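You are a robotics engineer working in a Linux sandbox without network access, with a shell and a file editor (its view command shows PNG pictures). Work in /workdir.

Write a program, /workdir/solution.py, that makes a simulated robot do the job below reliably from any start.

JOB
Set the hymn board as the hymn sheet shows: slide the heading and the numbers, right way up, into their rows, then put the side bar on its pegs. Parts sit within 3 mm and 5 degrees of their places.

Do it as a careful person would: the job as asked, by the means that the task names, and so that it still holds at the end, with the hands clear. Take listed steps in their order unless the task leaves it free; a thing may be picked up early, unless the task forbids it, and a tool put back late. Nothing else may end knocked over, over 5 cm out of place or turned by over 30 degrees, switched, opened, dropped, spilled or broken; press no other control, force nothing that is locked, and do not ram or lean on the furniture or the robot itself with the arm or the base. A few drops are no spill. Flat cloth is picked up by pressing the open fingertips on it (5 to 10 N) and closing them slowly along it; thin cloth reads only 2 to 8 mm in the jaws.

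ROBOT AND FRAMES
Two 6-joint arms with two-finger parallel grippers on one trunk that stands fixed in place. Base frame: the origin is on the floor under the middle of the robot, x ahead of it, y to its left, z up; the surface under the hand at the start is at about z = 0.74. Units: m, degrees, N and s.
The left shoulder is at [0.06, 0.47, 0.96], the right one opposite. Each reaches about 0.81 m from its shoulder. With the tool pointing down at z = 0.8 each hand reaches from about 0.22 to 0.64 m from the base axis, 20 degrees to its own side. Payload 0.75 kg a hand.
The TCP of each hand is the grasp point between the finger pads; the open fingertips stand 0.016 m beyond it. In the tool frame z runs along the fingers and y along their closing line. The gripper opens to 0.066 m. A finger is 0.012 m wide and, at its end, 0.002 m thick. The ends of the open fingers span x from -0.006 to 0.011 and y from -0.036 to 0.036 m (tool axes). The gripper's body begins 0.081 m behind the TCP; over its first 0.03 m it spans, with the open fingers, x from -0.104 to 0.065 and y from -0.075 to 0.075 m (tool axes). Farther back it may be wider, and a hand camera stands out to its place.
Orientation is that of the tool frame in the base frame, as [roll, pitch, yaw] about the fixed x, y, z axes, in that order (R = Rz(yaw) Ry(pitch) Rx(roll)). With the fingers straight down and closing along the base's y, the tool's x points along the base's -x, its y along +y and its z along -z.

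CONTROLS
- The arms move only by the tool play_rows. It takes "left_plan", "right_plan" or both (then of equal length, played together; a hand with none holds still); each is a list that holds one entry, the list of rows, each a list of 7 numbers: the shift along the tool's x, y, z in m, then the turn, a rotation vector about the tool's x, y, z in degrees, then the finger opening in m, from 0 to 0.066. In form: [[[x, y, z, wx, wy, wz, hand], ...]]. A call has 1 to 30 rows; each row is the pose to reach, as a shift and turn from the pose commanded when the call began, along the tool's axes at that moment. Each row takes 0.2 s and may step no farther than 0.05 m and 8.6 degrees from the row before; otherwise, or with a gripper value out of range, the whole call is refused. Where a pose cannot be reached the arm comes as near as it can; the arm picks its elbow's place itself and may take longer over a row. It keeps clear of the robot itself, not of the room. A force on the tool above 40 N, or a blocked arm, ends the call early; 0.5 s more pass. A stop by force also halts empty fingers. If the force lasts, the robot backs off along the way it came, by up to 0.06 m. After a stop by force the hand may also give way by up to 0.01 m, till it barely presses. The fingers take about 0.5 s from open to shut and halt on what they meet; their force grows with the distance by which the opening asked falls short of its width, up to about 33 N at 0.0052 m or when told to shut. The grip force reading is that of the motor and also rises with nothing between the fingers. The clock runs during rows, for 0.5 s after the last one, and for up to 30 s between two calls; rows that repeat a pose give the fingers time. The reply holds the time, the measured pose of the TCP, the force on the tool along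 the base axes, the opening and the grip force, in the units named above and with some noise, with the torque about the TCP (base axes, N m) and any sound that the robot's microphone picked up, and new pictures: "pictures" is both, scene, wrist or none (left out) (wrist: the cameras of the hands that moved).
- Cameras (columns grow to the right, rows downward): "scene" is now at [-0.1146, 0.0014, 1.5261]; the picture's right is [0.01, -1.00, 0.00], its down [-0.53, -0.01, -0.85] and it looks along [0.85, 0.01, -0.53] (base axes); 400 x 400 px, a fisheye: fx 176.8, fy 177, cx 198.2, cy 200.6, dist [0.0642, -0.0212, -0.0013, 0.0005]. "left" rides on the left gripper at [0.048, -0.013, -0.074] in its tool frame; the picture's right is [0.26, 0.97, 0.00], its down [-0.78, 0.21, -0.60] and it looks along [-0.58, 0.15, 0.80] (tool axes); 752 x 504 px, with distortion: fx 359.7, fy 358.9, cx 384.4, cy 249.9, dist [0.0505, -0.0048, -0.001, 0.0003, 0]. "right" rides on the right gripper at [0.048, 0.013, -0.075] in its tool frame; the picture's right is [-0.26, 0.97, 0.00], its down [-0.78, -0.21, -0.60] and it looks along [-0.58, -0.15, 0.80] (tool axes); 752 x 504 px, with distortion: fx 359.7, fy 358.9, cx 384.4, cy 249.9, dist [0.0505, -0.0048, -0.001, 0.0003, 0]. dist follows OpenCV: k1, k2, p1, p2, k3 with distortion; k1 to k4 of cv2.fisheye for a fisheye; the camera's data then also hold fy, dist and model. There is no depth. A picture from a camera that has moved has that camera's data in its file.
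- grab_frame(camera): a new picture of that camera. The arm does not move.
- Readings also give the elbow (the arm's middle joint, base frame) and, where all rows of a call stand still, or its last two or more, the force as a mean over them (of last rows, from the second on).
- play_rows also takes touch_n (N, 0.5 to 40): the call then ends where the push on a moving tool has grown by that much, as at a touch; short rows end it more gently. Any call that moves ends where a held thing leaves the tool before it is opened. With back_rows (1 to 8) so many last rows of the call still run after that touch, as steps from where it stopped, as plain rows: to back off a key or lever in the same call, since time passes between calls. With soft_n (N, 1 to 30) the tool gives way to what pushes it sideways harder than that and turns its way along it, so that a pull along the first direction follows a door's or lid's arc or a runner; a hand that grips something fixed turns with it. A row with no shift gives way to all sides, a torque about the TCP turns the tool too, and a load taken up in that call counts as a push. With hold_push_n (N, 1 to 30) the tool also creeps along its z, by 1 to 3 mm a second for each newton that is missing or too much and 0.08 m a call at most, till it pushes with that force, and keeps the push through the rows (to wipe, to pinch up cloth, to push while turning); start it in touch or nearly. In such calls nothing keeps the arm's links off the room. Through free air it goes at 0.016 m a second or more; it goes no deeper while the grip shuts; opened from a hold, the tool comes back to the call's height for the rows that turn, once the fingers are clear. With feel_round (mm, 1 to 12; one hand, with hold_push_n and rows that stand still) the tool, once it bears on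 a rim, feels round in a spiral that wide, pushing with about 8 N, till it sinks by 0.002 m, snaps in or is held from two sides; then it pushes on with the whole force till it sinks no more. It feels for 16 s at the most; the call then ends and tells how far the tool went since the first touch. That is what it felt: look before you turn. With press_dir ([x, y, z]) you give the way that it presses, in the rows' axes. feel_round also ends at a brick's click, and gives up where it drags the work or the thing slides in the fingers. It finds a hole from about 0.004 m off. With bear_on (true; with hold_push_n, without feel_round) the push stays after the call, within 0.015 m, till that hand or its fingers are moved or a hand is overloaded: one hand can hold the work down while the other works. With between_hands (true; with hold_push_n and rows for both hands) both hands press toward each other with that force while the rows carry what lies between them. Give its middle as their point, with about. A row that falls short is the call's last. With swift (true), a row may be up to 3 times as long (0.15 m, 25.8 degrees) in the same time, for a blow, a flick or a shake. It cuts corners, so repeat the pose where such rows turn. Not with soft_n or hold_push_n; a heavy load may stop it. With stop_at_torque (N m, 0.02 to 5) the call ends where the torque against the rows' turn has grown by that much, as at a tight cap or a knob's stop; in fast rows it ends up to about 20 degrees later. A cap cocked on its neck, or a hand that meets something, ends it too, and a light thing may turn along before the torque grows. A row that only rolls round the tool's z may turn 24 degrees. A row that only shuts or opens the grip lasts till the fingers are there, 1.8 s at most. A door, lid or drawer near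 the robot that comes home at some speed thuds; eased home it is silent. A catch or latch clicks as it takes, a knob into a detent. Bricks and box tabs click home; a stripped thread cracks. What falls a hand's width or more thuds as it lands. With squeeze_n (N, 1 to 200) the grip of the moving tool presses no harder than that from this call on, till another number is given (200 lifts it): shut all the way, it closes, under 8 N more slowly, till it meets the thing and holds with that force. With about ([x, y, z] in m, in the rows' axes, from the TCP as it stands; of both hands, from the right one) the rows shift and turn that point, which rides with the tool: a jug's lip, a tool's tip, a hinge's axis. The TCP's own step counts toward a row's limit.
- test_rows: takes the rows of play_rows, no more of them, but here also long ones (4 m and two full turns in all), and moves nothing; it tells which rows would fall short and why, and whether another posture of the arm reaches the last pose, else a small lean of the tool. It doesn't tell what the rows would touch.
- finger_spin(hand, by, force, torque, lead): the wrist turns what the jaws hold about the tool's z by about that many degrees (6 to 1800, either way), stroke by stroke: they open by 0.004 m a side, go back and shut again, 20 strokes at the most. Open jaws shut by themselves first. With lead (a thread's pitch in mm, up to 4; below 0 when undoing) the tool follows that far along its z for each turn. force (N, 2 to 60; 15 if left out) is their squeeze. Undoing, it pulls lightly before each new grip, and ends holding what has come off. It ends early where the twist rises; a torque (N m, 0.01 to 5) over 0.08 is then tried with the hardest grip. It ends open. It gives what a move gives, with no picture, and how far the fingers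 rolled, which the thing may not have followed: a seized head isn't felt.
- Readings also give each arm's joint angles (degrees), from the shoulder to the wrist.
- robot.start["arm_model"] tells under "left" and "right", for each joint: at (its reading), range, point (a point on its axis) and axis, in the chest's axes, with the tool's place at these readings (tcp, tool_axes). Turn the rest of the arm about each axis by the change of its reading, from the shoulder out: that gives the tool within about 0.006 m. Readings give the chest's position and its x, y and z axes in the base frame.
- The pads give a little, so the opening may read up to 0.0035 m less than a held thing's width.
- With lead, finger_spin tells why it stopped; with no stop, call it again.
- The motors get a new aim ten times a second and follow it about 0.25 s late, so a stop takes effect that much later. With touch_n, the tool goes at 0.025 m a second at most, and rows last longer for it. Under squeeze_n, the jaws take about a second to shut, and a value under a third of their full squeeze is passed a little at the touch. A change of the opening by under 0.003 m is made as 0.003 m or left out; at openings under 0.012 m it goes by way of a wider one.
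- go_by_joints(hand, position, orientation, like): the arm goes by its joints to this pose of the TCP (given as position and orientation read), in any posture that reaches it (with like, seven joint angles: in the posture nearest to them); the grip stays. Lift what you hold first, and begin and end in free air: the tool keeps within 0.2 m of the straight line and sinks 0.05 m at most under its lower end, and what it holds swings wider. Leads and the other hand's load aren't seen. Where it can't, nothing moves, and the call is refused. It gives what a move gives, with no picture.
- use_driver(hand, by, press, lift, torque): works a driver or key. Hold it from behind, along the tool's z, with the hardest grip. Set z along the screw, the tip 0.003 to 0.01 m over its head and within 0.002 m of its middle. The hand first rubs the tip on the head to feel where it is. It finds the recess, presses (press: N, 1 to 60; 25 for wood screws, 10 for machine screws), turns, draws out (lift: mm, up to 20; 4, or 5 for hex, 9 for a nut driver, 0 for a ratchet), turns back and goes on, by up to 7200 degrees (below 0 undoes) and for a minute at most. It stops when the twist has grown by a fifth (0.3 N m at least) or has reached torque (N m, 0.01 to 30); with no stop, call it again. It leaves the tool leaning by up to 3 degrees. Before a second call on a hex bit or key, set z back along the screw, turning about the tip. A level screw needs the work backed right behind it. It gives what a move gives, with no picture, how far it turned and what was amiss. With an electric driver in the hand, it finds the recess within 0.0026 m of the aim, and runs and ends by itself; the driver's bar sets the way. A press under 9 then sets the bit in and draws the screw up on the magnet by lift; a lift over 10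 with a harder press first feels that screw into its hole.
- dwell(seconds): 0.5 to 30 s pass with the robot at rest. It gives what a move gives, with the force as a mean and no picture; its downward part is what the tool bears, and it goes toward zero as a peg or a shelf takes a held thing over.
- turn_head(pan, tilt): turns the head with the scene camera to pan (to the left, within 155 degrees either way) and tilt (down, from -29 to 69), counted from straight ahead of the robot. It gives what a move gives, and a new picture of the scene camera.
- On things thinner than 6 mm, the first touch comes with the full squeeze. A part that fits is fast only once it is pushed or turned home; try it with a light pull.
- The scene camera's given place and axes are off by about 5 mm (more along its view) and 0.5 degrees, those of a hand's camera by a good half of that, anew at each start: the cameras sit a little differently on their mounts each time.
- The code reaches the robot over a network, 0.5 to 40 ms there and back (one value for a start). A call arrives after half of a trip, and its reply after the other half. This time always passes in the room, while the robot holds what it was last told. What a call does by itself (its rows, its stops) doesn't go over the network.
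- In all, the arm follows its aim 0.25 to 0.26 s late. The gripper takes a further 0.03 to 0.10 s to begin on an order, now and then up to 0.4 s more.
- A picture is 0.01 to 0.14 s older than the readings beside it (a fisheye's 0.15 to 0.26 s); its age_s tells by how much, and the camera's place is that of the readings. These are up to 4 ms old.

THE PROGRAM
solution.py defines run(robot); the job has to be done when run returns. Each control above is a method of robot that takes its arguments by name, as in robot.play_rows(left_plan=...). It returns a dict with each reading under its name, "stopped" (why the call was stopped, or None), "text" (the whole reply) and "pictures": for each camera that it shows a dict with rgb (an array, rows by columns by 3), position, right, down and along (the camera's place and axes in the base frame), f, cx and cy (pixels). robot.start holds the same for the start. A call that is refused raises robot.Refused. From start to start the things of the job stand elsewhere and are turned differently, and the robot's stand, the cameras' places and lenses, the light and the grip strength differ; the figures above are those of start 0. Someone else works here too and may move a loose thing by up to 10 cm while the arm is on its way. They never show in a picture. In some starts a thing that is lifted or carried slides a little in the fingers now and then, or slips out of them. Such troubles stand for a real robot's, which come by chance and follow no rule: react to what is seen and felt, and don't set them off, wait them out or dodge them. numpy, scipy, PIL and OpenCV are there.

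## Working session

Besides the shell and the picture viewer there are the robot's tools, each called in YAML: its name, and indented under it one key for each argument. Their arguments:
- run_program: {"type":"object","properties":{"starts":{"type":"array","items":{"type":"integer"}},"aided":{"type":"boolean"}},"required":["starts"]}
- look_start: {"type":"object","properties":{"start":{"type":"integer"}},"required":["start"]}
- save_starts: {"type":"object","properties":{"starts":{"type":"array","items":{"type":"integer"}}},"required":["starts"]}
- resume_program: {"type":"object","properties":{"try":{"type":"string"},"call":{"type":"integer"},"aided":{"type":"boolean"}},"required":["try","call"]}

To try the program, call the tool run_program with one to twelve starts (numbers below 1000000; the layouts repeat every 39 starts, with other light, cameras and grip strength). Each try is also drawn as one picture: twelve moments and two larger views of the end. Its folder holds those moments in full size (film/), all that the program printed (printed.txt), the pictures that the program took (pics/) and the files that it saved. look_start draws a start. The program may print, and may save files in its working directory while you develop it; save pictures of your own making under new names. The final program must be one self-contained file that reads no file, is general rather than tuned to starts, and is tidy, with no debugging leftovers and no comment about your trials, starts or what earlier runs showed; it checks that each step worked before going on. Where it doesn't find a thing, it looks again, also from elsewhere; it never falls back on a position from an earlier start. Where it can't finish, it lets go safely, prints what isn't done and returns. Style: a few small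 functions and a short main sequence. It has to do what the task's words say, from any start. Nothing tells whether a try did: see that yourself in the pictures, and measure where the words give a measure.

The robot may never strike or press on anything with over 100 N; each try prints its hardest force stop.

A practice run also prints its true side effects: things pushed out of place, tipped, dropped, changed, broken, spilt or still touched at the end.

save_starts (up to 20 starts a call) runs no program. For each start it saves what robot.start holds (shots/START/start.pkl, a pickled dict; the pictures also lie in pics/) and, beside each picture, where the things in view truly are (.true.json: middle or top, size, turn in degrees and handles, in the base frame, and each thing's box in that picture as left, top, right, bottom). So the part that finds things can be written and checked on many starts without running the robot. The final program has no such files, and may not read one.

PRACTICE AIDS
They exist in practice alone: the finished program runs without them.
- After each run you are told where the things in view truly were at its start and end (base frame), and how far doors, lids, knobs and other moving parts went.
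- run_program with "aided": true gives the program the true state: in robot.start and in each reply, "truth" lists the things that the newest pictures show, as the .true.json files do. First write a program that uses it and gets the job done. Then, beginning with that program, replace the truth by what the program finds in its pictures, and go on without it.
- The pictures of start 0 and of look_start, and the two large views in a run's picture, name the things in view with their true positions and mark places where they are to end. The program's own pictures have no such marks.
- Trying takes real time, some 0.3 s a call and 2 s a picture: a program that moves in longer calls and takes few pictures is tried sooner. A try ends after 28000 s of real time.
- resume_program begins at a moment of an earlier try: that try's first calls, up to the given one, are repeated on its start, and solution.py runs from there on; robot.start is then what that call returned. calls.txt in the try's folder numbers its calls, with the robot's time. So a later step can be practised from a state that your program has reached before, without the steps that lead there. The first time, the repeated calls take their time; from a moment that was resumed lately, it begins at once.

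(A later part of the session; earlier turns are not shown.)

run_program:
  starts: [80,87,109,110,111,112,113,114,115,116,143,145]

```text
start 80: the program ran to its end; ended at 1967 s after 863 calls; force stops 0; side effects: none; picture: runs/037_start80/film.png
truly, at the start (base frame, m): hymn board middle [0.524, -0.062, 0.754], turned -86.0 degrees; side bar middle [0.564, 0.336, 0.747], turned -105.0 degrees; number card middle [0.478, 0.132, 0.754], turned -92.0 degrees; number card middle [0.565, 0.193, 0.754], turned -95.0 degrees; number card middle [0.559, 0.125, 0.754], turned -96.0 degrees; number card middle [0.401, 0.206, 0.754], turned -97.0 degrees; number card middle [0.646, 0.187, 0.754], turned -93.0 degrees; number card middle [0.392, -0.343, 0.754], turned -90.0 degrees; number card middle [0.396, 0.138, 0.754], turned -94.0 degrees; number card middle [0.474, -0.339, 0.754], turned -87.0 degrees; number card middle [0.483, 0.2, 0.754], turned -95.0 degrees; number card middle [0.641, 0.119, 0.754], turned -96.0 degrees; number card middle [0.389, -0.275, 0.754], turned -87.0 degrees; number card middle [0.471, -0.271, 0.754], turned -86.0 degrees; heading card middle [0.579, -0.3, 0.754], turned -86.0 degrees; card rest middle [0.521, 0.163, 0.746], turned -95.0 degrees
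truly, at the end (base frame, m): hymn board middle [0.528, -0.062, 0.754], turned -82.0 degrees; side bar middle [0.564, 0.336, 0.747], turned -105.0 degrees; number card middle [0.385, -0.08, 0.754], turned -82.0 degrees; number card middle [0.391, -0.117, 0.754], turned -83.0 degrees; number card middle [0.451, -0.11, 0.754], turned -83.0 degrees; number card middle [0.442, -0.034, 0.754], turned -82.0 degrees; number card middle [0.512, -0.101, 0.754], turned -83.0 degrees; number card middle [0.506, -0.064, 0.754], turned -82.0 degrees; number card middle [0.446, -0.072, 0.754], turned -83.0 degrees; number card middle [0.501, -0.026, 0.754], turned -82.0 degrees; number card middle [0.38, -0.042, 0.754], turned -82.0 degrees; number card middle [0.562, -0.018, 0.754], turned -82.0 degrees; heading card middle [0.628, -0.048, 0.754], turned -83.0 degrees; brass keeper middle [0.397, -0.49, 0.748], turned -82.0 degrees; folded teal t-shirt middle [0.508, 0.543, 0.791], turned -90.0 degrees; folded teal t-shirt middle [0.51, 0.55, 0.771], turned -89.0 degrees
712 trying again: no hand can bring the part to its place
718 trying again: no hand can bring the part to its place
724 trying again: no hand can bring the part to its place
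730 trying again: no hand can bring the part to its place
736 trying again: no hand can bring the part to its place
742 trying again: no hand can bring the part to its place
748 trying again: no hand can bring the part to its place
754 trying again: no hand can bring the part to its place
760 trying again: no hand can bring the part to its place
766 trying again: no hand can bring the part to its place
772 trying again: no hand can bring the part to its place
778 trying again: no hand can bring the part to its place
784 trying again: no hand can bring the part to its place
790 trying again: no hand can bring the part to its place
796 trying again: no hand can bring the part to its place
802 trying again: no hand can bring the part to its place
808 trying again: no hand can bring the part to its place
814 trying again: no hand can bring the part to its place
820 trying again: no hand can bring the part to its place
826 trying again: no hand can bring the part to its place
832 trying again: no hand can bring the part to its place
838 trying again: no hand can bring the part to its place
844 trying again: no hand can bring the part to its place
850 trying again: no hand can bring the part to its place
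856 trying again: no hand can bring the part to its place
862 trying again: no hand can bring the part to its place
862 Not done: 0 of the 5 rows, and the side bar. Reason: the side bar could not be set.

start 87: the program ran to its end; ended at 1624 s after 884 calls; force stops 0; side effects: none; picture: runs/037_start87/film.png
truly, at the start (base frame, m): hymn board middle [0.583, 0.061, 0.754], turned -90.0 degrees; side bar middle [0.621, 0.403, 0.747], turned -95.0 degrees; number card middle [0.552, 0.229, 0.754], turned -82.0 degrees; number card middle [0.628, 0.304, 0.754], turned -85.0 degrees; number card middle [0.634, 0.236, 0.754], turned -86.0 degrees; number card middle [0.464, 0.289, 0.754], turned -87.0 degrees; number card middle [0.709, 0.312, 0.754], turned -84.0 degrees; number card middle [0.461, -0.261, 0.754], turned -77.0 degrees; number card middle [0.471, 0.221, 0.754], turned -84.0 degrees; number card middle [0.54, -0.24, 0.754], turned -74.0 degrees; number card middle [0.546, 0.297, 0.754], turned -85.0 degrees; number card middle [0.716, 0.244, 0.754], turned -86.0 degrees; number card middle [0.444, -0.196, 0.754], turned -75.0 degrees; number card middle [0.523, -0.174, 0.754], turned -73.0 degrees; heading card middle [0.635, -0.18, 0.754], turned -74.0 degrees; card rest middle [0.59, 0.266, 0.746], turned -85.0 degrees
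truly, at the end (base frame, m): hymn board middle [0.579, 0.052, 0.754], turned -91.0 degrees; side bar middle [0.557, -0.03, 0.759], turned -91.0 degrees; number card middle [0.62, 0.089, 0.754], turned -91.0 degrees; number card middle [0.435, 0.017, 0.754], turned -91.0 degrees; number card middle [0.496, 0.016, 0.754], turned -91.0 degrees; number card middle [0.498, 0.092, 0.754], turned -91.0 degrees; number card middle [0.557, 0.013, 0.754], turned -91.0 degrees; number card middle [0.558, 0.051, 0.754], turned -91.0 degrees; number card middle [0.497, 0.054, 0.754], turned -91.0 degrees; number card middle [0.559, 0.09, 0.754], turned -91.0 degrees; number card middle [0.437, 0.093, 0.754], turned -91.0 degrees; number card middle [0.436, 0.055, 0.754], turned -91.0 degrees; number card middle [0.619, 0.051, 0.754], turned -91.0 degrees; heading card middle [0.68, 0.05, 0.754], turned -91.0 degrees; brass keeper middle [0.447, -0.465, 0.748], turned -98.0 degrees; brass keeper middle [0.447, -0.39, 0.748], turned -82.0 degrees
231 trying again: the left arm was stopped: stopped in row 10 (left hand): the held thing left the tool; the commanded pose is now the measured one
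519 trying again: the left arm was stopped: stopped in row 12 (left hand): the held thing left the tool; the commanded pose is now the measured one
546 trying again: the fingers missed the part

start 109: the program ran to its end; ended at 1460 s after 748 calls; force stops 0; side effects: none; picture: runs/037_start109/film.png
truly, at the start (base frame, m): hymn board middle [0.494, -0.023, 0.754], turned -91.0 degrees; side bar middle [0.45, 0.33, 0.747], turned -101.0 degrees; number card middle [0.426, 0.145, 0.754], turned -90.0 degrees; number card middle [0.511, 0.209, 0.754], turned -93.0 degrees; number card middle [0.508, 0.141, 0.754], turned -94.0 degrees; number card middle [0.347, 0.217, 0.754], turned -95.0 degrees; number card middle [0.593, 0.206, 0.754], turned -91.0 degrees; number card middle [0.396, -0.324, 0.754], turned -88.0 degrees; number card middle [0.344, 0.149, 0.754], turned -92.0 degrees; number card middle [0.478, -0.317, 0.754], turned -85.0 degrees; number card middle [0.429, 0.213, 0.754], turned -93.0 degrees; number card middle [0.59, 0.138, 0.754], turned -94.0 degrees; number card middle [0.391, -0.256, 0.754], turned -86.0 degrees; number card middle [0.473, -0.25, 0.754], turned -84.0 degrees; heading card middle [0.582, -0.275, 0.754], turned -85.0 degrees; card rest middle [0.516, -0.28, 0.746], turned -86.0 degrees
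truly, at the end (base frame, m): hymn board middle [0.504, -0.018, 0.754], turned -89.0 degrees; side bar middle [0.484, -0.101, 0.759], turned -89.0 degrees; number card middle [0.361, -0.02, 0.754], turned -89.0 degrees; number card middle [0.362, -0.058, 0.754], turned -89.0 degrees; number card middle [0.545, -0.054, 0.754], turned -89.0 degrees; number card middle [0.423, -0.056, 0.754], turned -89.0 degrees; number card middle [0.483, -0.017, 0.754], turned -89.0 degrees; number card middle [0.484, -0.055, 0.754], turned -89.0 degrees; number card middle [0.42, 0.02, 0.754], turned -89.0 degrees; number card middle [0.422, -0.018, 0.754], turned -89.0 degrees; number card middle [0.481, 0.021, 0.754], turned -89.0 degrees; number card middle [0.359, 0.018, 0.754], turned -89.0 degrees; number card middle [0.542, 0.022, 0.754], turned -89.0 degrees; number card middle [0.544, -0.016, 0.754], turned -89.0 degrees; heading card middle [0.605, -0.015, 0.754], turned -89.0 degrees; brass keeper middle [0.347, -0.49, 0.748], turned -82.0 degrees

start 110: the program ran to its end; ended at 1301 s after 649 calls; force stops 0; side effects: none; picture: runs/037_start110/film.png
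truly, at the start (base frame, m): hymn board middle [0.526, 0.095, 0.754], turned -86.0 degrees; side bar middle [0.576, 0.475, 0.747], turned -104.0 degrees; number card middle [0.514, 0.282, 0.754], turned -92.0 degrees; number card middle [0.601, 0.344, 0.754], turned -95.0 degrees; number card middle [0.595, 0.276, 0.754], turned -95.0 degrees; number card middle [0.437, 0.356, 0.754], turned -96.0 degrees; number card middle [0.682, 0.337, 0.754], turned -93.0 degrees; number card middle [0.413, -0.157, 0.754], turned -100.0 degrees; number card middle [0.432, 0.288, 0.754], turned -94.0 degrees; number card middle [0.494, -0.169, 0.754], turned -97.0 degrees; number card middle [0.519, 0.35, 0.754], turned -95.0 degrees; number card middle [0.677, 0.27, 0.754], turned -96.0 degrees; number card middle [0.422, -0.09, 0.754], turned -98.0 degrees; number card middle [0.503, -0.101, 0.754], turned -96.0 degrees; heading card middle [0.604, -0.15, 0.754], turned -97.0 degrees; card rest middle [0.557, 0.313, 0.746], turned -94.0 degrees
truly, at the end (base frame, m): hymn board middle [0.524, 0.108, 0.754], turned -87.0 degrees; side bar middle [0.509, 0.024, 0.759], turned -87.0 degrees; number card middle [0.382, 0.1, 0.754], turned -87.0 degrees; number card middle [0.384, 0.062, 0.754], turned -87.0 degrees; number card middle [0.566, 0.073, 0.754], turned -87.0 degrees; number card middle [0.445, 0.066, 0.754], turned -86.0 degrees; number card middle [0.441, 0.142, 0.754], turned -87.0 degrees; number card middle [0.505, 0.07, 0.754], turned -87.0 degrees; number card middle [0.503, 0.108, 0.754], turned -87.0 degrees; number card middle [0.442, 0.104, 0.754], turned -87.0 degrees; number card middle [0.501, 0.146, 0.754], turned -87.0 degrees; number card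 middle [0.379, 0.138, 0.754], turned -87.0 degrees; number card middle [0.562, 0.149, 0.754], turned -87.0 degrees; number card middle [0.564, 0.111, 0.754], turned -87.0 degrees; heading card middle [0.625, 0.115, 0.754], turned -87.0 degrees; brass keeper middle [0.397, -0.415, 0.748], turned -98.0 degrees

start 111: the program ran to its end; ended at 1183 s after 593 calls; force stops 0; side effects: none; picture: runs/037_start111/film.png
truly, at the start (base frame, m): hymn board middle [0.501, 0.07, 0.754], turned -89.0 degrees; side bar middle [0.45, 0.439, 0.747], turned -108.0 degrees; number card middle [0.468, 0.242, 0.754], turned -85.0 degrees; number card middle [0.547, 0.313, 0.754], turned -88.0 degrees; number card middle [0.55, 0.245, 0.754], turned -89.0 degrees; number card middle [0.383, 0.307, 0.754], turned -90.0 degrees; number card middle [0.629, 0.316, 0.754], turned -87.0 degrees; number card middle [0.358, -0.178, 0.754], turned -88.0 degrees; number card middle [0.386, 0.239, 0.754], turned -87.0 degrees; number card middle [0.44, -0.172, 0.754], turned -85.0 degrees; number card middle [0.465, 0.31, 0.754], turned -88.0 degrees; number card middle [0.632, 0.248, 0.754], turned -89.0 degrees; number card middle [0.353, -0.11, 0.754], turned -86.0 degrees; number card middle [0.435, -0.104, 0.754], turned -84.0 degrees; heading card middle [0.544, -0.13, 0.754], turned -85.0 degrees; card rest middle [0.507, 0.277, 0.746], turned -88.0 degrees
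truly, at the end (base frame, m): hymn board middle [0.509, 0.097, 0.754], turned -89.0 degrees; side bar middle [0.49, 0.013, 0.759], turned -89.0 degrees; number card middle [0.367, 0.095, 0.754], turned -89.0 degrees; number card middle [0.367, 0.057, 0.754], turned -89.0 degrees; number card middle [0.55, 0.059, 0.754], turned -89.0 degrees; number card middle [0.428, 0.057, 0.754], turned -89.0 degrees; number card middle [0.488, 0.097, 0.754], turned -89.0 degrees; number card middle [0.366, 0.133, 0.754], turned -89.0 degrees; number card middle [0.427, 0.134, 0.754], turned -89.0 degrees; number card middle [0.427, 0.096, 0.754], turned -89.0 degrees; number card middle [0.488, 0.135, 0.754], turned -89.0 degrees; number card middle [0.488, 0.059, 0.754], turned -89.0 degrees; number card middle [0.549, 0.135, 0.754], turned -89.0 degrees; number card middle [0.549, 0.097, 0.754], turned -89.0 degrees; heading card middle [0.61, 0.098, 0.754], turned -89.0 degrees; brass keeper middle [0.347, -0.465, 0.748], turned -98.0 degrees

start 112: the program ran to its end; ended at 1497 s after 745 calls; force stops 0; side effects: none; picture: runs/037_start112/film.png
truly, at the start (base frame, m): hymn board middle [0.477, 0.022, 0.754], turned -86.0 degrees; side bar middle [0.527, 0.392, 0.747], turned -84.0 degrees; number card middle [0.423, 0.2, 0.754], turned -86.0 degrees; number card middle [0.504, 0.27, 0.754], turned -89.0 degrees; number card middle [0.505, 0.202, 0.754], turned -90.0 degrees; number card middle [0.34, 0.266, 0.754], turned -91.0 degrees; number card middle [0.586, 0.271, 0.754], turned -88.0 degrees; number card middle [0.399, -0.305, 0.754], turned -79.0 degrees; number card middle [0.341, 0.198, 0.754], turned -89.0 degrees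; number card middle [0.479, -0.286, 0.754], turned -76.0 degrees; number card middle [0.422, 0.268, 0.754], turned -89.0 degrees; number card middle [0.587, 0.203, 0.754], turned -90.0 degrees; number card middle [0.384, -0.239, 0.754], turned -77.0 degrees; number card middle [0.464, -0.22, 0.754], turned -75.0 degrees; heading card middle [0.575, -0.229, 0.754], turned -76.0 degrees; card rest middle [0.463, 0.235, 0.746], turned -89.0 degrees
truly, at the end (base frame, m): hymn board middle [0.471, 0.011, 0.754], turned -88.0 degrees; side bar middle [0.453, -0.072, 0.759], turned -88.0 degrees; number card middle [0.327, 0.007, 0.754], turned -88.0 degrees; number card middle [0.329, -0.031, 0.754], turned -88.0 degrees; number card middle [0.512, -0.024, 0.754], turned -88.0 degrees; number card middle [0.39, -0.029, 0.754], turned -88.0 degrees; number card middle [0.45, 0.011, 0.754], turned -88.0 degrees; number card middle [0.326, 0.045, 0.754], turned -88.0 degrees; number card middle [0.387, 0.047, 0.754], turned -88.0 degrees; number card middle [0.389, 0.009, 0.754], turned -88.0 degrees; number card middle [0.448, 0.049, 0.754], turned -88.0 degrees; number card middle [0.451, -0.027, 0.754], turned -88.0 degrees; number card middle [0.509, 0.052, 0.754], turned -88.0 degrees; number card middle [0.51, 0.014, 0.754], turned -88.0 degrees; heading card middle [0.572, 0.016, 0.754], turned -88.0 degrees; brass keeper middle [0.347, -0.44, 0.748], turned -82.0 degrees
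90 trying again: the right arm was stopped: stopped in row 9 (right hand): the held thing left the tool; the commanded pose is now the measured one
705 trying again: the board is not where it was

start 113: the program ran to its end; ended at 969 s after 492 calls; force stops 0; side effects: none; picture: runs/037_start113/film.png
truly, at the start (base frame, m): hymn board middle [0.417, 0.151, 0.754], turned -90.0 degrees; side bar middle [0.409, 0.506, 0.747], turned -85.0 degrees; number card middle [0.428, 0.325, 0.754], turned -81.0 degrees; number card middle [0.502, 0.402, 0.754], turned -84.0 degrees; number card middle [0.509, 0.334, 0.754], turned -85.0 degrees; number card middle [0.339, 0.383, 0.754], turned -86.0 degrees; number card middle [0.583, 0.411, 0.754], turned -82.0 degrees; number card middle [0.313, -0.078, 0.754], turned -97.0 degrees; number card middle [0.346, 0.316, 0.754], turned -83.0 degrees; number card middle [0.394, -0.085, 0.754], turned -94.0 degrees; number card middle [0.42, 0.393, 0.754], turned -84.0 degrees; number card middle [0.591, 0.344, 0.754], turned -85.0 degrees; number card middle [0.318, -0.011, 0.754], turned -95.0 degrees; number card middle [0.4, -0.017, 0.754], turned -93.0 degrees; heading card middle [0.503, -0.06, 0.754], turned -94.0 degrees; card rest middle [0.465, 0.364, 0.746], turned -83.0 degrees
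truly, at the end (base frame, m): hymn board middle [0.418, 0.151, 0.754], turned -90.0 degrees; side bar middle [0.396, 0.068, 0.759], turned -90.0 degrees; number card middle [0.458, 0.19, 0.754], turned -90.0 degrees; number card middle [0.274, 0.115, 0.754], turned -90.0 degrees; number card middle [0.458, 0.114, 0.754], turned -90.0 degrees; number card middle [0.397, 0.19, 0.754], turned -90.0 degrees; number card middle [0.396, 0.152, 0.754], turned -91.0 degrees; number card middle [0.275, 0.191, 0.754], turned -90.0 degrees; number card middle [0.336, 0.191, 0.754], turned -90.0 degrees; number card middle [0.335, 0.153, 0.754], turned -90.0 degrees; number card middle [0.336, 0.115, 0.754], turned -90.0 degrees; number card middle [0.396, 0.114, 0.754], turned -91.0 degrees; number card middle [0.274, 0.153, 0.754], turned -90.0 degrees; number card middle [0.458, 0.152, 0.754], turned -90.0 degrees; heading card middle [0.518, 0.151, 0.754], turned -90.0 degrees; raffle sign middle [0.292, -0.565, 0.768], turned -90.0 degrees

start 114: the program ran to its end; ended at 1365 s after 709 calls; force stops 0; side effects: none; picture: runs/037_start114/film.png
truly, at the start (base frame, m): hymn board middle [0.447, -0.012, 0.754], turned -91.0 degrees; side bar middle [0.449, 0.38, 0.747], turned -103.0 degrees; number card middle [0.432, 0.184, 0.754], turned -88.0 degrees; number card middle [0.514, 0.251, 0.754], turned -91.0 degrees; number card middle [0.514, 0.183, 0.754], turned -91.0 degrees; number card middle [0.35, 0.252, 0.754], turned -92.0 degrees; number card middle [0.596, 0.251, 0.754], turned -89.0 degrees; number card middle [0.336, -0.249, 0.754], turned -106.0 degrees; number card middle [0.35, 0.184, 0.754], turned -90.0 degrees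; number card middle [0.416, -0.268, 0.754], turned -103.0 degrees; number card middle [0.432, 0.252, 0.754], turned -90.0 degrees; number card middle [0.596, 0.183, 0.754], turned -91.0 degrees; number card middle [0.352, -0.182, 0.754], turned -104.0 degrees; number card middle [0.432, -0.202, 0.754], turned -102.0 degrees; heading card middle [0.527, -0.259, 0.754], turned -102.0 degrees; card rest middle [0.464, -0.244, 0.746], turned -103.0 degrees
truly, at the end (base frame, m): hymn board middle [0.448, -0.011, 0.754], turned -90.0 degrees; side bar middle [0.427, -0.093, 0.759], turned -90.0 degrees; number card middle [0.305, -0.009, 0.754], turned -90.0 degrees; number card middle [0.305, -0.047, 0.754], turned -90.0 degrees; number card middle [0.489, -0.048, 0.754], turned -90.0 degrees; number card middle [0.427, 0.028, 0.754], turned -90.0 degrees; number card middle [0.366, 0.029, 0.754], turned -90.0 degrees; number card middle [0.428, -0.048, 0.754], turned -90.0 degrees; number card middle [0.427, -0.01, 0.754], turned -90.0 degrees; number card middle [0.366, -0.009, 0.754], turned -90.0 degrees; number card middle [0.366, -0.047, 0.754], turned -90.0 degrees; number card middle [0.306, 0.029, 0.754], turned -90.0 degrees; number card middle [0.488, 0.028, 0.754], turned -90.0 degrees; number card middle [0.488, -0.01, 0.754], turned -90.0 degrees; heading card middle [0.55, -0.01, 0.754], turned -90.0 degrees; brass keeper middle [0.297, -0.515, 0.748], turned -98.0 degrees

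start 115: the program ran to its end; ended at 1126 s after 581 calls; force stops 0; side effects: none; picture: runs/037_start115/film.png
truly, at the start (base frame, m): hymn board middle [0.474, 0.062, 0.754], turned -92.0 degrees; side bar middle [0.455, 0.441, 0.747], turned -107.0 degrees; number card middle [0.464, 0.242, 0.754], turned -83.0 degrees; number card middle [0.54, 0.316, 0.754], turned -86.0 degrees; number card middle [0.545, 0.248, 0.754], turned -87.0 degrees; number card middle [0.377, 0.303, 0.754], turned -88.0 degrees; number card middle [0.622, 0.322, 0.754], turned -85.0 degrees; number card middle [0.367, -0.223, 0.754], turned -98.0 degrees; number card middle [0.382, 0.235, 0.754], turned -85.0 degrees; number card middle [0.448, -0.232, 0.754], turned -96.0 degrees; number card middle [0.458, 0.309, 0.754], turned -86.0 degrees; number card middle [0.627, 0.254, 0.754], turned -87.0 degrees; number card middle [0.374, -0.156, 0.754], turned -96.0 degrees; number card middle [0.456, -0.165, 0.754], turned -95.0 degrees; heading card middle [0.558, -0.21, 0.754], turned -95.0 degrees; card rest middle [0.502, 0.279, 0.746], turned -86.0 degrees
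truly, at the end (base frame, m): hymn board middle [0.478, 0.066, 0.754], turned -94.0 degrees; side bar middle [0.452, -0.016, 0.759], turned -94.0 degrees; number card middle [0.335, 0.076, 0.754], turned -94.0 degrees; number card middle [0.333, 0.038, 0.754], turned -94.0 degrees; number card middle [0.394, 0.034, 0.754], turned -94.0 degrees; number card middle [0.457, 0.068, 0.754], turned -94.0 degrees; number card middle [0.454, 0.03, 0.754], turned -94.0 degrees; number card middle [0.399, 0.11, 0.754], turned -94.0 degrees; number card middle [0.396, 0.072, 0.754], turned -94.0 degrees; number card middle [0.46, 0.106, 0.754], turned -94.0 degrees; number card middle [0.338, 0.114, 0.754], turned -94.0 degrees; number card middle [0.52, 0.102, 0.754], turned -94.0 degrees; number card middle [0.518, 0.064, 0.754], turned -94.0 degrees; heading card middle [0.579, 0.059, 0.754], turned -94.0 degrees; brass keeper middle [0.347, -0.465, 0.748], turned -98.0 degrees; brass keeper middle [0.347, -0.39, 0.748], turned -82.0 degrees
340 trying again: the right arm was stopped: stopped in row 10 (right hand): the held thing left the tool; the commanded pose is now the measured one
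406 trying again: the left arm was stopped: stopped in row 14 (left hand): the held thing left the tool; the commanded pose is now the measured one

start 116: the program ran to its end; ended at 4992 s after 2499 calls; force stops 0; side effects: none; picture: runs/037_start116/film.png
truly, at the start (base frame, m): hymn board middle [0.549, -0.004, 0.754], turned -92.0 degrees; side bar middle [0.57, 0.398, 0.747], turned 75.0 degrees; number card middle [0.494, 0.206, 0.754], turned -86.0 degrees; number card middle [0.574, 0.277, 0.754], turned -89.0 degrees; number card middle [0.576, 0.209, 0.754], turned -89.0 degrees; number card middle [0.41, 0.272, 0.754], turned -90.0 degrees; number card middle [0.656, 0.28, 0.754], turned -87.0 degrees; number card middle [0.387, -0.243, 0.754], turned -91.0 degrees; number card middle [0.412, 0.204, 0.754], turned -88.0 degrees; number card middle [0.469, -0.241, 0.754], turned -88.0 degrees; number card middle [0.492, 0.274, 0.754], turned -88.0 degrees; number card middle [0.658, 0.212, 0.754], turned -89.0 degrees; number card middle [0.386, -0.175, 0.754], turned -89.0 degrees; number card middle [0.468, -0.173, 0.754], turned -87.0 degrees; heading card middle [0.575, -0.205, 0.754], turned -88.0 degrees; card rest middle [0.534, 0.242, 0.746], turned -88.0 degrees
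truly, at the end (base frame, m): hymn board middle [0.497, -0.015, 0.754], turned -95.0 degrees; side bar middle [0.469, -0.095, 0.761], turned 85.0 degrees; number card middle [0.354, -0.002, 0.754], turned -95.0 degrees; number card middle [0.351, -0.04, 0.754], turned -95.0 degrees; number card middle [0.533, -0.056, 0.754], turned -95.0 degrees; number card middle [0.411, -0.045, 0.754], turned -95.0 degrees; number card middle [0.418, 0.03, 0.754], turned -95.0 degrees; number card middle [0.473, -0.053, 0.753], turned -94.0 degrees; number card middle [0.475, -0.013, 0.754], turned -95.0 degrees; number card middle [0.415, -0.007, 0.754], turned -95.0 degrees; number card middle [0.479, 0.026, 0.754], turned -95.0 degrees; number card middle [0.357, 0.036, 0.754], turned -95.0 degrees; number card middle [0.539, 0.021, 0.754], turned -95.0 degrees; number card middle [0.536, -0.018, 0.754], turned -95.0 degrees; heading card middle [0.597, -0.023, 0.754], turned -95.0 degrees; brass keeper middle [0.397, -0.44, 0.748], turned -82.0 degrees
92 trying again: the right arm was stopped: stopped in row 4 (right hand): the held thing left the tool; the commanded pose is now the measured one
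287 trying again: the right arm was stopped: stopped in row 9 (right hand): the held thing left the tool; the commanded pose is now the measured one
735 trying again: the right arm was stopped: stopped in row 4 (right hand): the held thing left the tool; the commanded pose is now the measured one
917 trying again: the board does not slide
1027 trying again: the board does not slide
1128 trying again: the board does not slide
1337 trying again: the part does not go in
1555 trying again: the part does not go in
1657 trying again: the part does not go in
1784 trying again: the part does not go in
1916 trying again: the part does not go in
2024 trying again: the part does not go in
2122 trying again: the part does not go in
2436 trying again: the part does not go in
2498 Not done: 0 of the 5 rows, and the side bar. Reason: the side bar could not be set.

start 143: the program ran to its end; ended at 1315 s after 697 calls; force stops 0; side effects: none; picture: runs/037_start143/film.png
truly, at the start (base frame, m): hymn board middle [0.527, 0.018, 0.754], turned -90.0 degrees; side bar middle [0.548, 0.391, 0.747], turned -104.0 degrees; number card middle [0.521, 0.189, 0.754], turned -85.0 degrees; number card middle [0.6, 0.26, 0.754], turned -88.0 degrees; number card middle [0.603, 0.193, 0.754], turned -89.0 degrees; number card middle [0.437, 0.254, 0.754], turned -90.0 degrees; number card middle [0.682, 0.264, 0.754], turned -87.0 degrees; number card middle [0.411, -0.256, 0.754], turned -104.0 degrees; number card middle [0.439, 0.186, 0.754], turned -87.0 degrees; number card middle [0.492, -0.272, 0.754], turned -101.0 degrees; number card middle [0.519, 0.257, 0.754], turned -88.0 degrees; number card middle [0.685, 0.196, 0.754], turned -89.0 degrees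; number card middle [0.425, -0.189, 0.754], turned -102.0 degrees; number card middle [0.505, -0.206, 0.754], turned -100.0 degrees; heading card middle [0.603, -0.261, 0.754], turned -101.0 degrees; card rest middle [0.561, 0.225, 0.746], turned -88.0 degrees
truly, at the end (base frame, m): hymn board middle [0.526, 0.023, 0.754], turned -89.0 degrees; side bar middle [0.507, -0.06, 0.759], turned -89.0 degrees; number card middle [0.383, 0.021, 0.754], turned -89.0 degrees; number card middle [0.384, -0.017, 0.754], turned -89.0 degrees; number card middle [0.567, -0.014, 0.754], turned -89.0 degrees; number card middle [0.445, -0.016, 0.754], turned -89.0 degrees; number card middle [0.505, 0.023, 0.754], turned -89.0 degrees; number card middle [0.506, -0.015, 0.754], turned -89.0 degrees; number card middle [0.443, 0.06, 0.754], turned -89.0 degrees; number card middle [0.444, 0.022, 0.754], turned -89.0 degrees; number card middle [0.504, 0.061, 0.754], turned -89.0 degrees; number card middle [0.382, 0.059, 0.754], turned -89.0 degrees; number card middle [0.565, 0.062, 0.754], turned -89.0 degrees; number card middle [0.566, 0.024, 0.754], turned -89.0 degrees; heading card middle [0.628, 0.025, 0.754], turned -89.0 degrees; brass keeper middle [0.397, -0.44, 0.748], turned -82.0 degrees

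start 145: the program ran to its end; ended at 1169 s after 606 calls; force stops 0; side effects: none; picture: runs/037_start145/film.png
truly, at the start (base frame, m): hymn board middle [0.526, 0.043, 0.754], turned -90.0 degrees; side bar middle [0.537, 0.393, 0.747], turned -102.0 degrees; number card middle [0.499, 0.205, 0.754], turned -84.0 degrees; number card middle [0.578, 0.278, 0.754], turned -88.0 degrees; number card middle [0.581, 0.21, 0.754], turned -88.0 degrees; number card middle [0.414, 0.269, 0.754], turned -89.0 degrees; number card middle [0.659, 0.282, 0.754], turned -86.0 degrees; number card middle [0.387, -0.215, 0.754], turned -103.0 degrees; number card middle [0.417, 0.201, 0.754], turned -87.0 degrees; number card middle [0.468, -0.231, 0.754], turned -101.0 degrees; number card middle [0.496, 0.273, 0.754], turned -87.0 degrees; number card middle [0.663, 0.214, 0.754], turned -88.0 degrees; number card middle [0.401, -0.148, 0.754], turned -101.0 degrees; number card middle [0.481, -0.164, 0.754], turned -100.0 degrees; heading card middle [0.579, -0.218, 0.754], turned -100.0 degrees; card rest middle [0.538, 0.241, 0.746], turned -87.0 degrees
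truly, at the end (base frame, m): hymn board middle [0.528, 0.058, 0.754], turned -91.0 degrees; side bar middle [0.506, -0.025, 0.759], turned -91.0 degrees; number card middle [0.385, 0.061, 0.754], turned -91.0 degrees; number card middle [0.385, 0.023, 0.754], turned -91.0 degrees; number card middle [0.568, 0.02, 0.754], turned -91.0 degrees; number card middle [0.446, 0.022, 0.754], turned -91.0 degrees; number card middle [0.507, 0.059, 0.754], turned -91.0 degrees; number card middle [0.506, 0.021, 0.754], turned -91.0 degrees; number card middle [0.447, 0.098, 0.754], turned -91.0 degrees; number card middle [0.446, 0.06, 0.754], turned -91.0 degrees; number card middle [0.508, 0.097, 0.754], turned -91.0 degrees; number card middle [0.386, 0.099, 0.754], turned -91.0 degrees; number card middle [0.569, 0.096, 0.754], turned -91.0 degrees; number card middle [0.568, 0.058, 0.754], turned -91.0 degrees; heading card middle [0.629, 0.056, 0.754], turned -91.0 degrees; brass keeper middle [0.397, -0.465, 0.748], turned -98.0 degrees
125 trying again: the right arm was stopped: stopped in row 11 (right hand): the held thing left the tool; the commanded pose is now the measured one
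```

```bash
cd /workdir && ls && wc -l src/*.py && cat src/a_head.py src/b_shapes.py
```

```text
D2.pkl
ba.py
ba2.py
build.sh
cal.py
calls.py
dev.py
dev_bar.py
dev_exp.py
e1.py
e2.py
e3.py
e4.py
e5.py
e6.py
e7.py
e8.py
ed.py
ends.py
f0a.txt
f0b.txt
f2.py
fa.txt
fake.py
fake2.py
fb.txt
feas.py
feas2.py
feas3.py
fitboard.py
fitfing.py
geo.py
kin.py
lay.py
lg.sh
lib.py
mk.py
mk2.py
mk3.py
mont.py
o1.txt
o2.txt
ov.py
pb.pkl
pf.pkl
pics
pl.py
rl.py
rowtest.py
rowtest2.py
rowtest3.py
runs
shots
solution.py
src
src_v0
src_v1
src_v2
src_v3
src_v4
src_v5
st.py
start0
t1.py
t10.py
t11.py
t12.py
t13.py
t14.py
t15.py
t2.py
t20.py
t21.py
t22.py
t23.py
t24.py
t25.py
t26.py
t27.py
t28.py
t29.py
t3.py
t30.py
t31.py
t4.py
t40.py
t41.py
t42.py
t43.py
t5.py
t6.py
t7.py
t8.py
t9.py
th.py
tik.py
tik2.py
tik3.py
tik4.py
tik5.py
tik6.py
tj.py
tk.py
tn.py
tn2.py
tob.py
tq.py
truthlib.py
ts.py
v
vl.py
x1.py
x2.py
x3.py
x4.py
x5.py
x6.py
x7.py
x8.py
xlib.py
   74 src/a_head.py
  121 src/b_shapes.py
  270 src/c_see.py
  251 src/d_arm.py
  203 src/e_survey.py
  154 src/f_plan.py
  304 src/g_steps.py
   37 src/h_main.py
 1414 total
"""Sets the hymn board from the hymn sheet and closes it with the side bar.

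Lengths are in mm and angles in degrees; a pose is a 4 x 4 matrix in the base frame. In the frame
of the board and of every part, x runs to the reader's right, y to the top and z out of the face.
"""
import itertools
from collections import namedtuple

import cv2
import numpy as np
from scipy.optimize import least_squares, linear_sum_assignment
from scipy.spatial.transform import Rotation


class Trouble(Exception):
    """A step did not work."""


# ---------------------------------------------------------------- poses

def shift(x=0.0, y=0.0, z=0.0):
    pose = np.eye(4)
    pose[:3, 3] = x, y, z
    return pose


def turn(axis, angle):
    i, j = ("xyz".index(axis) + 1) % 3, ("xyz".index(axis) + 2) % 3
    pose = np.eye(4)
    pose[i, i] = pose[j, j] = np.cos(np.radians(angle))
    pose[j, i] = np.sin(np.radians(angle))
    pose[i, j] = -pose[j, i]
    return pose


def twist(six):
    """The pose for a shift and a rotation vector."""
    pose = shift(*six[:3])
    pose[:3, :3] = cv2.Rodrigues(np.radians(np.asarray(six[3:], float)))[0]
    return pose


def untwist(pose):
    return np.r_[pose[:3, 3], Rotation.from_matrix(pose[:3, :3]).as_rotvec(degrees=True)]


def inv(pose):
    return np.linalg.inv(pose)


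def apply(pose, points):
    return np.asarray(points, float) @ pose[:3, :3].T + pose[:3, 3]


def unit(vectors):
    return vectors / np.maximum(np.linalg.norm(vectors, axis=-1, keepdims=True), 1e-9)


def yaw_of(pose):
    return np.degrees(np.arctan2(pose[1, 0], pose[0, 0]))


def levelled(pose, z=None):
    return shift(*pose[:2, 3], pose[2, 3] if z is None else z) @ turn("z", yaw_of(pose))


def raised(pose, by):
    return shift(z=by) @ pose


def grid(half, step):
    """Points of the xy plane, so far to each side of the origin."""
    x, y = np.meshgrid(*(step * np.arange(-round(h / step), round(h / step) + 1) for h in half))
    return np.stack([x, y, 0 * x], -1)


# ---------------------------------------------------------------- shapes

TABLE, FLOOR, RAIL_TOP, LIP_TOP, BOARD_TOP = 740.0, 12.0, 15.0, 18.0, 27.0
PITCH, HOME, LIP_END, EDGE = 61.0, -59.0, 58.0, 108.0
RAILS = -173.7 + PITCH * np.arange(6)
ROWS = (RAILS[:-1] + PITCH / 2)[::-1]
BAR_SEAT = shift(83.5, RAILS.mean(), FLOOR)
PEG_SPAN, GOLD_LINE = 1.5 * PITCH, -17.3
TIP_Z, TIP_X = 16.2, (-1.8, 8.2)
TRUNK_FRONT, TRUNK_TOP = 190.0, 830.0

BACKGROUND, PALE, BROWN, BLACK, GOLD, FINGER = range(6)
COLOURS = np.array([[165, 148, 115], [195, 135, 70], [85, 48, 36], [35, 35, 38], [205, 170, 70], [12, 12, 12]], float)
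FACES = np.array([[0, 1, 3, 2], [4, 6, 7, 5], [0, 4, 5, 1], [2, 3, 7, 6], [0, 2, 6, 4], [1, 5, 7, 3]])


def block(x, y, z, top_x=None, top_y=None):
    """The eight corners of a box, whose top may span other ranges than its foot."""
    xs, ys = (x, top_x or x), (y, top_y or y)
    return np.array([[xs[k][i], ys[k][j], z[k]] for i, j, k in itertools.product((0, 1), repeat=3)], float)


class Shape:
    """Convex blocks of known colours, with points along their edges and round marks on their faces."""

    def __init__(self, blocks, step, marks=(), above=-np.inf):
        self.tones = np.array([tone for tone, _ in blocks])
        self.corners = np.array([corners for _, corners in blocks])
        self.size = np.ptp(self.corners.reshape(-1, 3), axis=0)
        faces = self.corners[:, FACES]
        normals = unit(np.cross(faces[:, :, 2] - faces[:, :, 0], faces[:, :, 3] - faces[:, :, 1]))
        outward = faces.mean(2) - self.corners.mean(1)[:, None]
        self.normals = normals * np.sign((outward * normals).sum(-1))[..., None]
        self.offsets = (self.normals * faces.mean(2)).sum(-1)
        rows = []
        for number, corners in enumerate(self.corners):
            for a, b in itertools.combinations(range(8), 2):
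                sides = [self.normals[number, f] for f in range(6) if a in FACES[f] and b in FACES[f]]
                count = round(np.linalg.norm(corners[b] - corners[a]) / step) if len(sides) == 2 else 0
                rows += [np.r_[corners[a] + (corners[b] - corners[a]) * (k + 0.5) / count,
                               unit(corners[b] - corners[a]), sides[0], sides[1], number] for k in range(count)]
        rows = np.array([row for row in rows if row[2] > above]).reshape(-1, 13)
        self.points, self.tangents, self.side_a, self.side_b = np.split(rows[:, :12], 4, axis=1)
        self.owner = rows[:, 12].astype(int)
        self.marks = np.array(marks, float).reshape(-1, 11)

    def cast(self, eye, rays):
        """For each ray: how far along it the first block lies (in ray lengths), and which that is."""
        slope = np.einsum("bfk,rk->rbf", self.normals, rays)
        depth = (self.offsets - self.normals @ eye) / np.where(np.abs(slope) < 1e-9, 1e-9, slope)
        enter, leave = np.where(slope < 0, depth, -1e9).max(2), np.where(slope >= 0, depth, 1e9).min(2)
        enter = np.where((enter < leave) & (leave > 0), enter, np.inf)
        return enter.min(1), enter.argmin(1)

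    def top_view(self, step):
        """Its colours from above, with a margin of table: columns along its x, rows along its y."""
        points, eye = grid(np.abs(self.corners).max((0, 1))[:2] + 10, step), np.array([0, 0, 1e4])
        depth, number = self.cast(eye, points.reshape(-1, 3) - eye)
        colours = COLOURS[np.where(np.isinf(depth), BACKGROUND, self.tones[number])]
        return colours.reshape(points.shape).astype(np.float32)


def mark(outline, z, inside, outside, step):
    """Edge points of a flat mark, given counter-clockwise: place, tangent, outward normal, colours."""
    rows = []
    for a, b in zip(np.array(outline, float), np.roll(outline, -1, axis=0)):
        count, (dx, dy) = max(1, round(np.linalg.norm(b - a) / step)), unit(b - a)
        rows += [[*(a + (b - a) * (k + 0.5) / count), z, dx, dy, 0, dy, -dx, 0, inside, outside] for k in range(count)]
    return rows


def board_shape(filled=()):
    """The board with what is set in it: for each row its y, the range of x that its cards fill, and the cards."""
    low, high = RAILS[0] - 4, RAILS[-1] + 4
    gable = block((-EDGE, EDGE), (high, 177.5), (0, FLOOR))
    gable[[2, 3, 6, 7], 0] *= 0.001
    blocks = [(PALE, block((-EDGE, EDGE), (low, high), (0, FLOOR))), (PALE, gable),
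              (BROWN, block((-EDGE, HOME), (low, high), (FLOOR, BOARD_TOP - 0.5)))]
    for y in RAILS:
        blocks += [(BROWN, block((HOME, EDGE - 0.5), (y - 3.9, y + 3.9), (FLOOR, FLOOR + 1.8))),
                   (BROWN, block((HOME, EDGE - 0.5), (y - 3.9, y + 3.9), (FLOOR + 1.8, RAIL_TOP), top_y=(y - 2.7, y + 2.7))),
                   (BROWN, block((HOME, LIP_END), (max(y - 7, low), min(y + 7, high)), (RAIL_TOP + 0.5, LIP_TOP)))]
    marks = []
    for y, (start, end, cards) in filled:
        blocks.append((BLACK, block((start, end), (y - 26.5, y + 26.5), (FLOOR, RAIL_TOP))))
        for k, card in enumerate(cards if start < HOME + 5 else ()):
            marks += list(card.printing.marks[::4] + np.r_[start + (k + 0.5) * card.shape.size[0], y, FLOOR, [0] * 8])
    return Shape(blocks, 3.0, marks)


def card_shape(width):
    gold = [(x * width / 4, GOLD_LINE + y * 1.4) for x, y in ((-1, -1), (1, -1), (1, 1), (-1, 1))]
    return Shape([(BLACK, block((-width / 2, width / 2), (-26, 26), (0, 3)))], 1.5, mark(gold, 3, GOLD, BLACK, 1.0))


def bar_shape():
    blocks = [(BROWN, block((-24.5, 24.5), (-156.5, 156.5), (3.5, 15)))]
    blocks += [(BROWN, block((-24.5, 24.5), (y - 25, y + 25), (0, 3.5))) for y in ROWS - BAR_SEAT[1, 3]]
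    ring = 3.5 * np.array([[np.cos(a), np.sin(a)] for a in np.linspace(0, 2 * np.pi, 16, endpoint=False)])
    return Shape(blocks, 2.0, [row for y in (-PEG_SPAN, PEG_SPAN) for row in mark(ring + [0, y], 15, FINGER, BROWN, 1.5)])


def finger_pair(opening, spans):
    """The blocks of both fingers; each span is given for the finger on the tool's +y side."""
    blocks = [block(*span) + [0, opening / 2, 0] for span in spans]
    return [(FINGER, corners * [1, side, 1]) for corners in blocks for side in (1, -1)]


def fingertips(opening):
    return Shape(finger_pair(opening, [((-12.1, 14.3), (2.9, 14.8), (-13.8, TIP_Z), TIP_X, (0.2, 1.95))]), 1.0, above=-13)


def finger_cover(opening):
    """Blocks that hold the whole fingers, to tell what they hide from the hand's camera."""
    return Shape(finger_pair(opening, [((-31, 25), (3, 38), (-62, TIP_Z + 1), (-2.6, 9), (-0.5, 2.6)),
                                       ((-31, 29), (3, 50), (-70, -30), (-20, 24), (3, 42))]), 500.0)


BOARD, NUMBER, HEADING, BAR = board_shape(), card_shape(38), card_shape(114), bar_shape()
```

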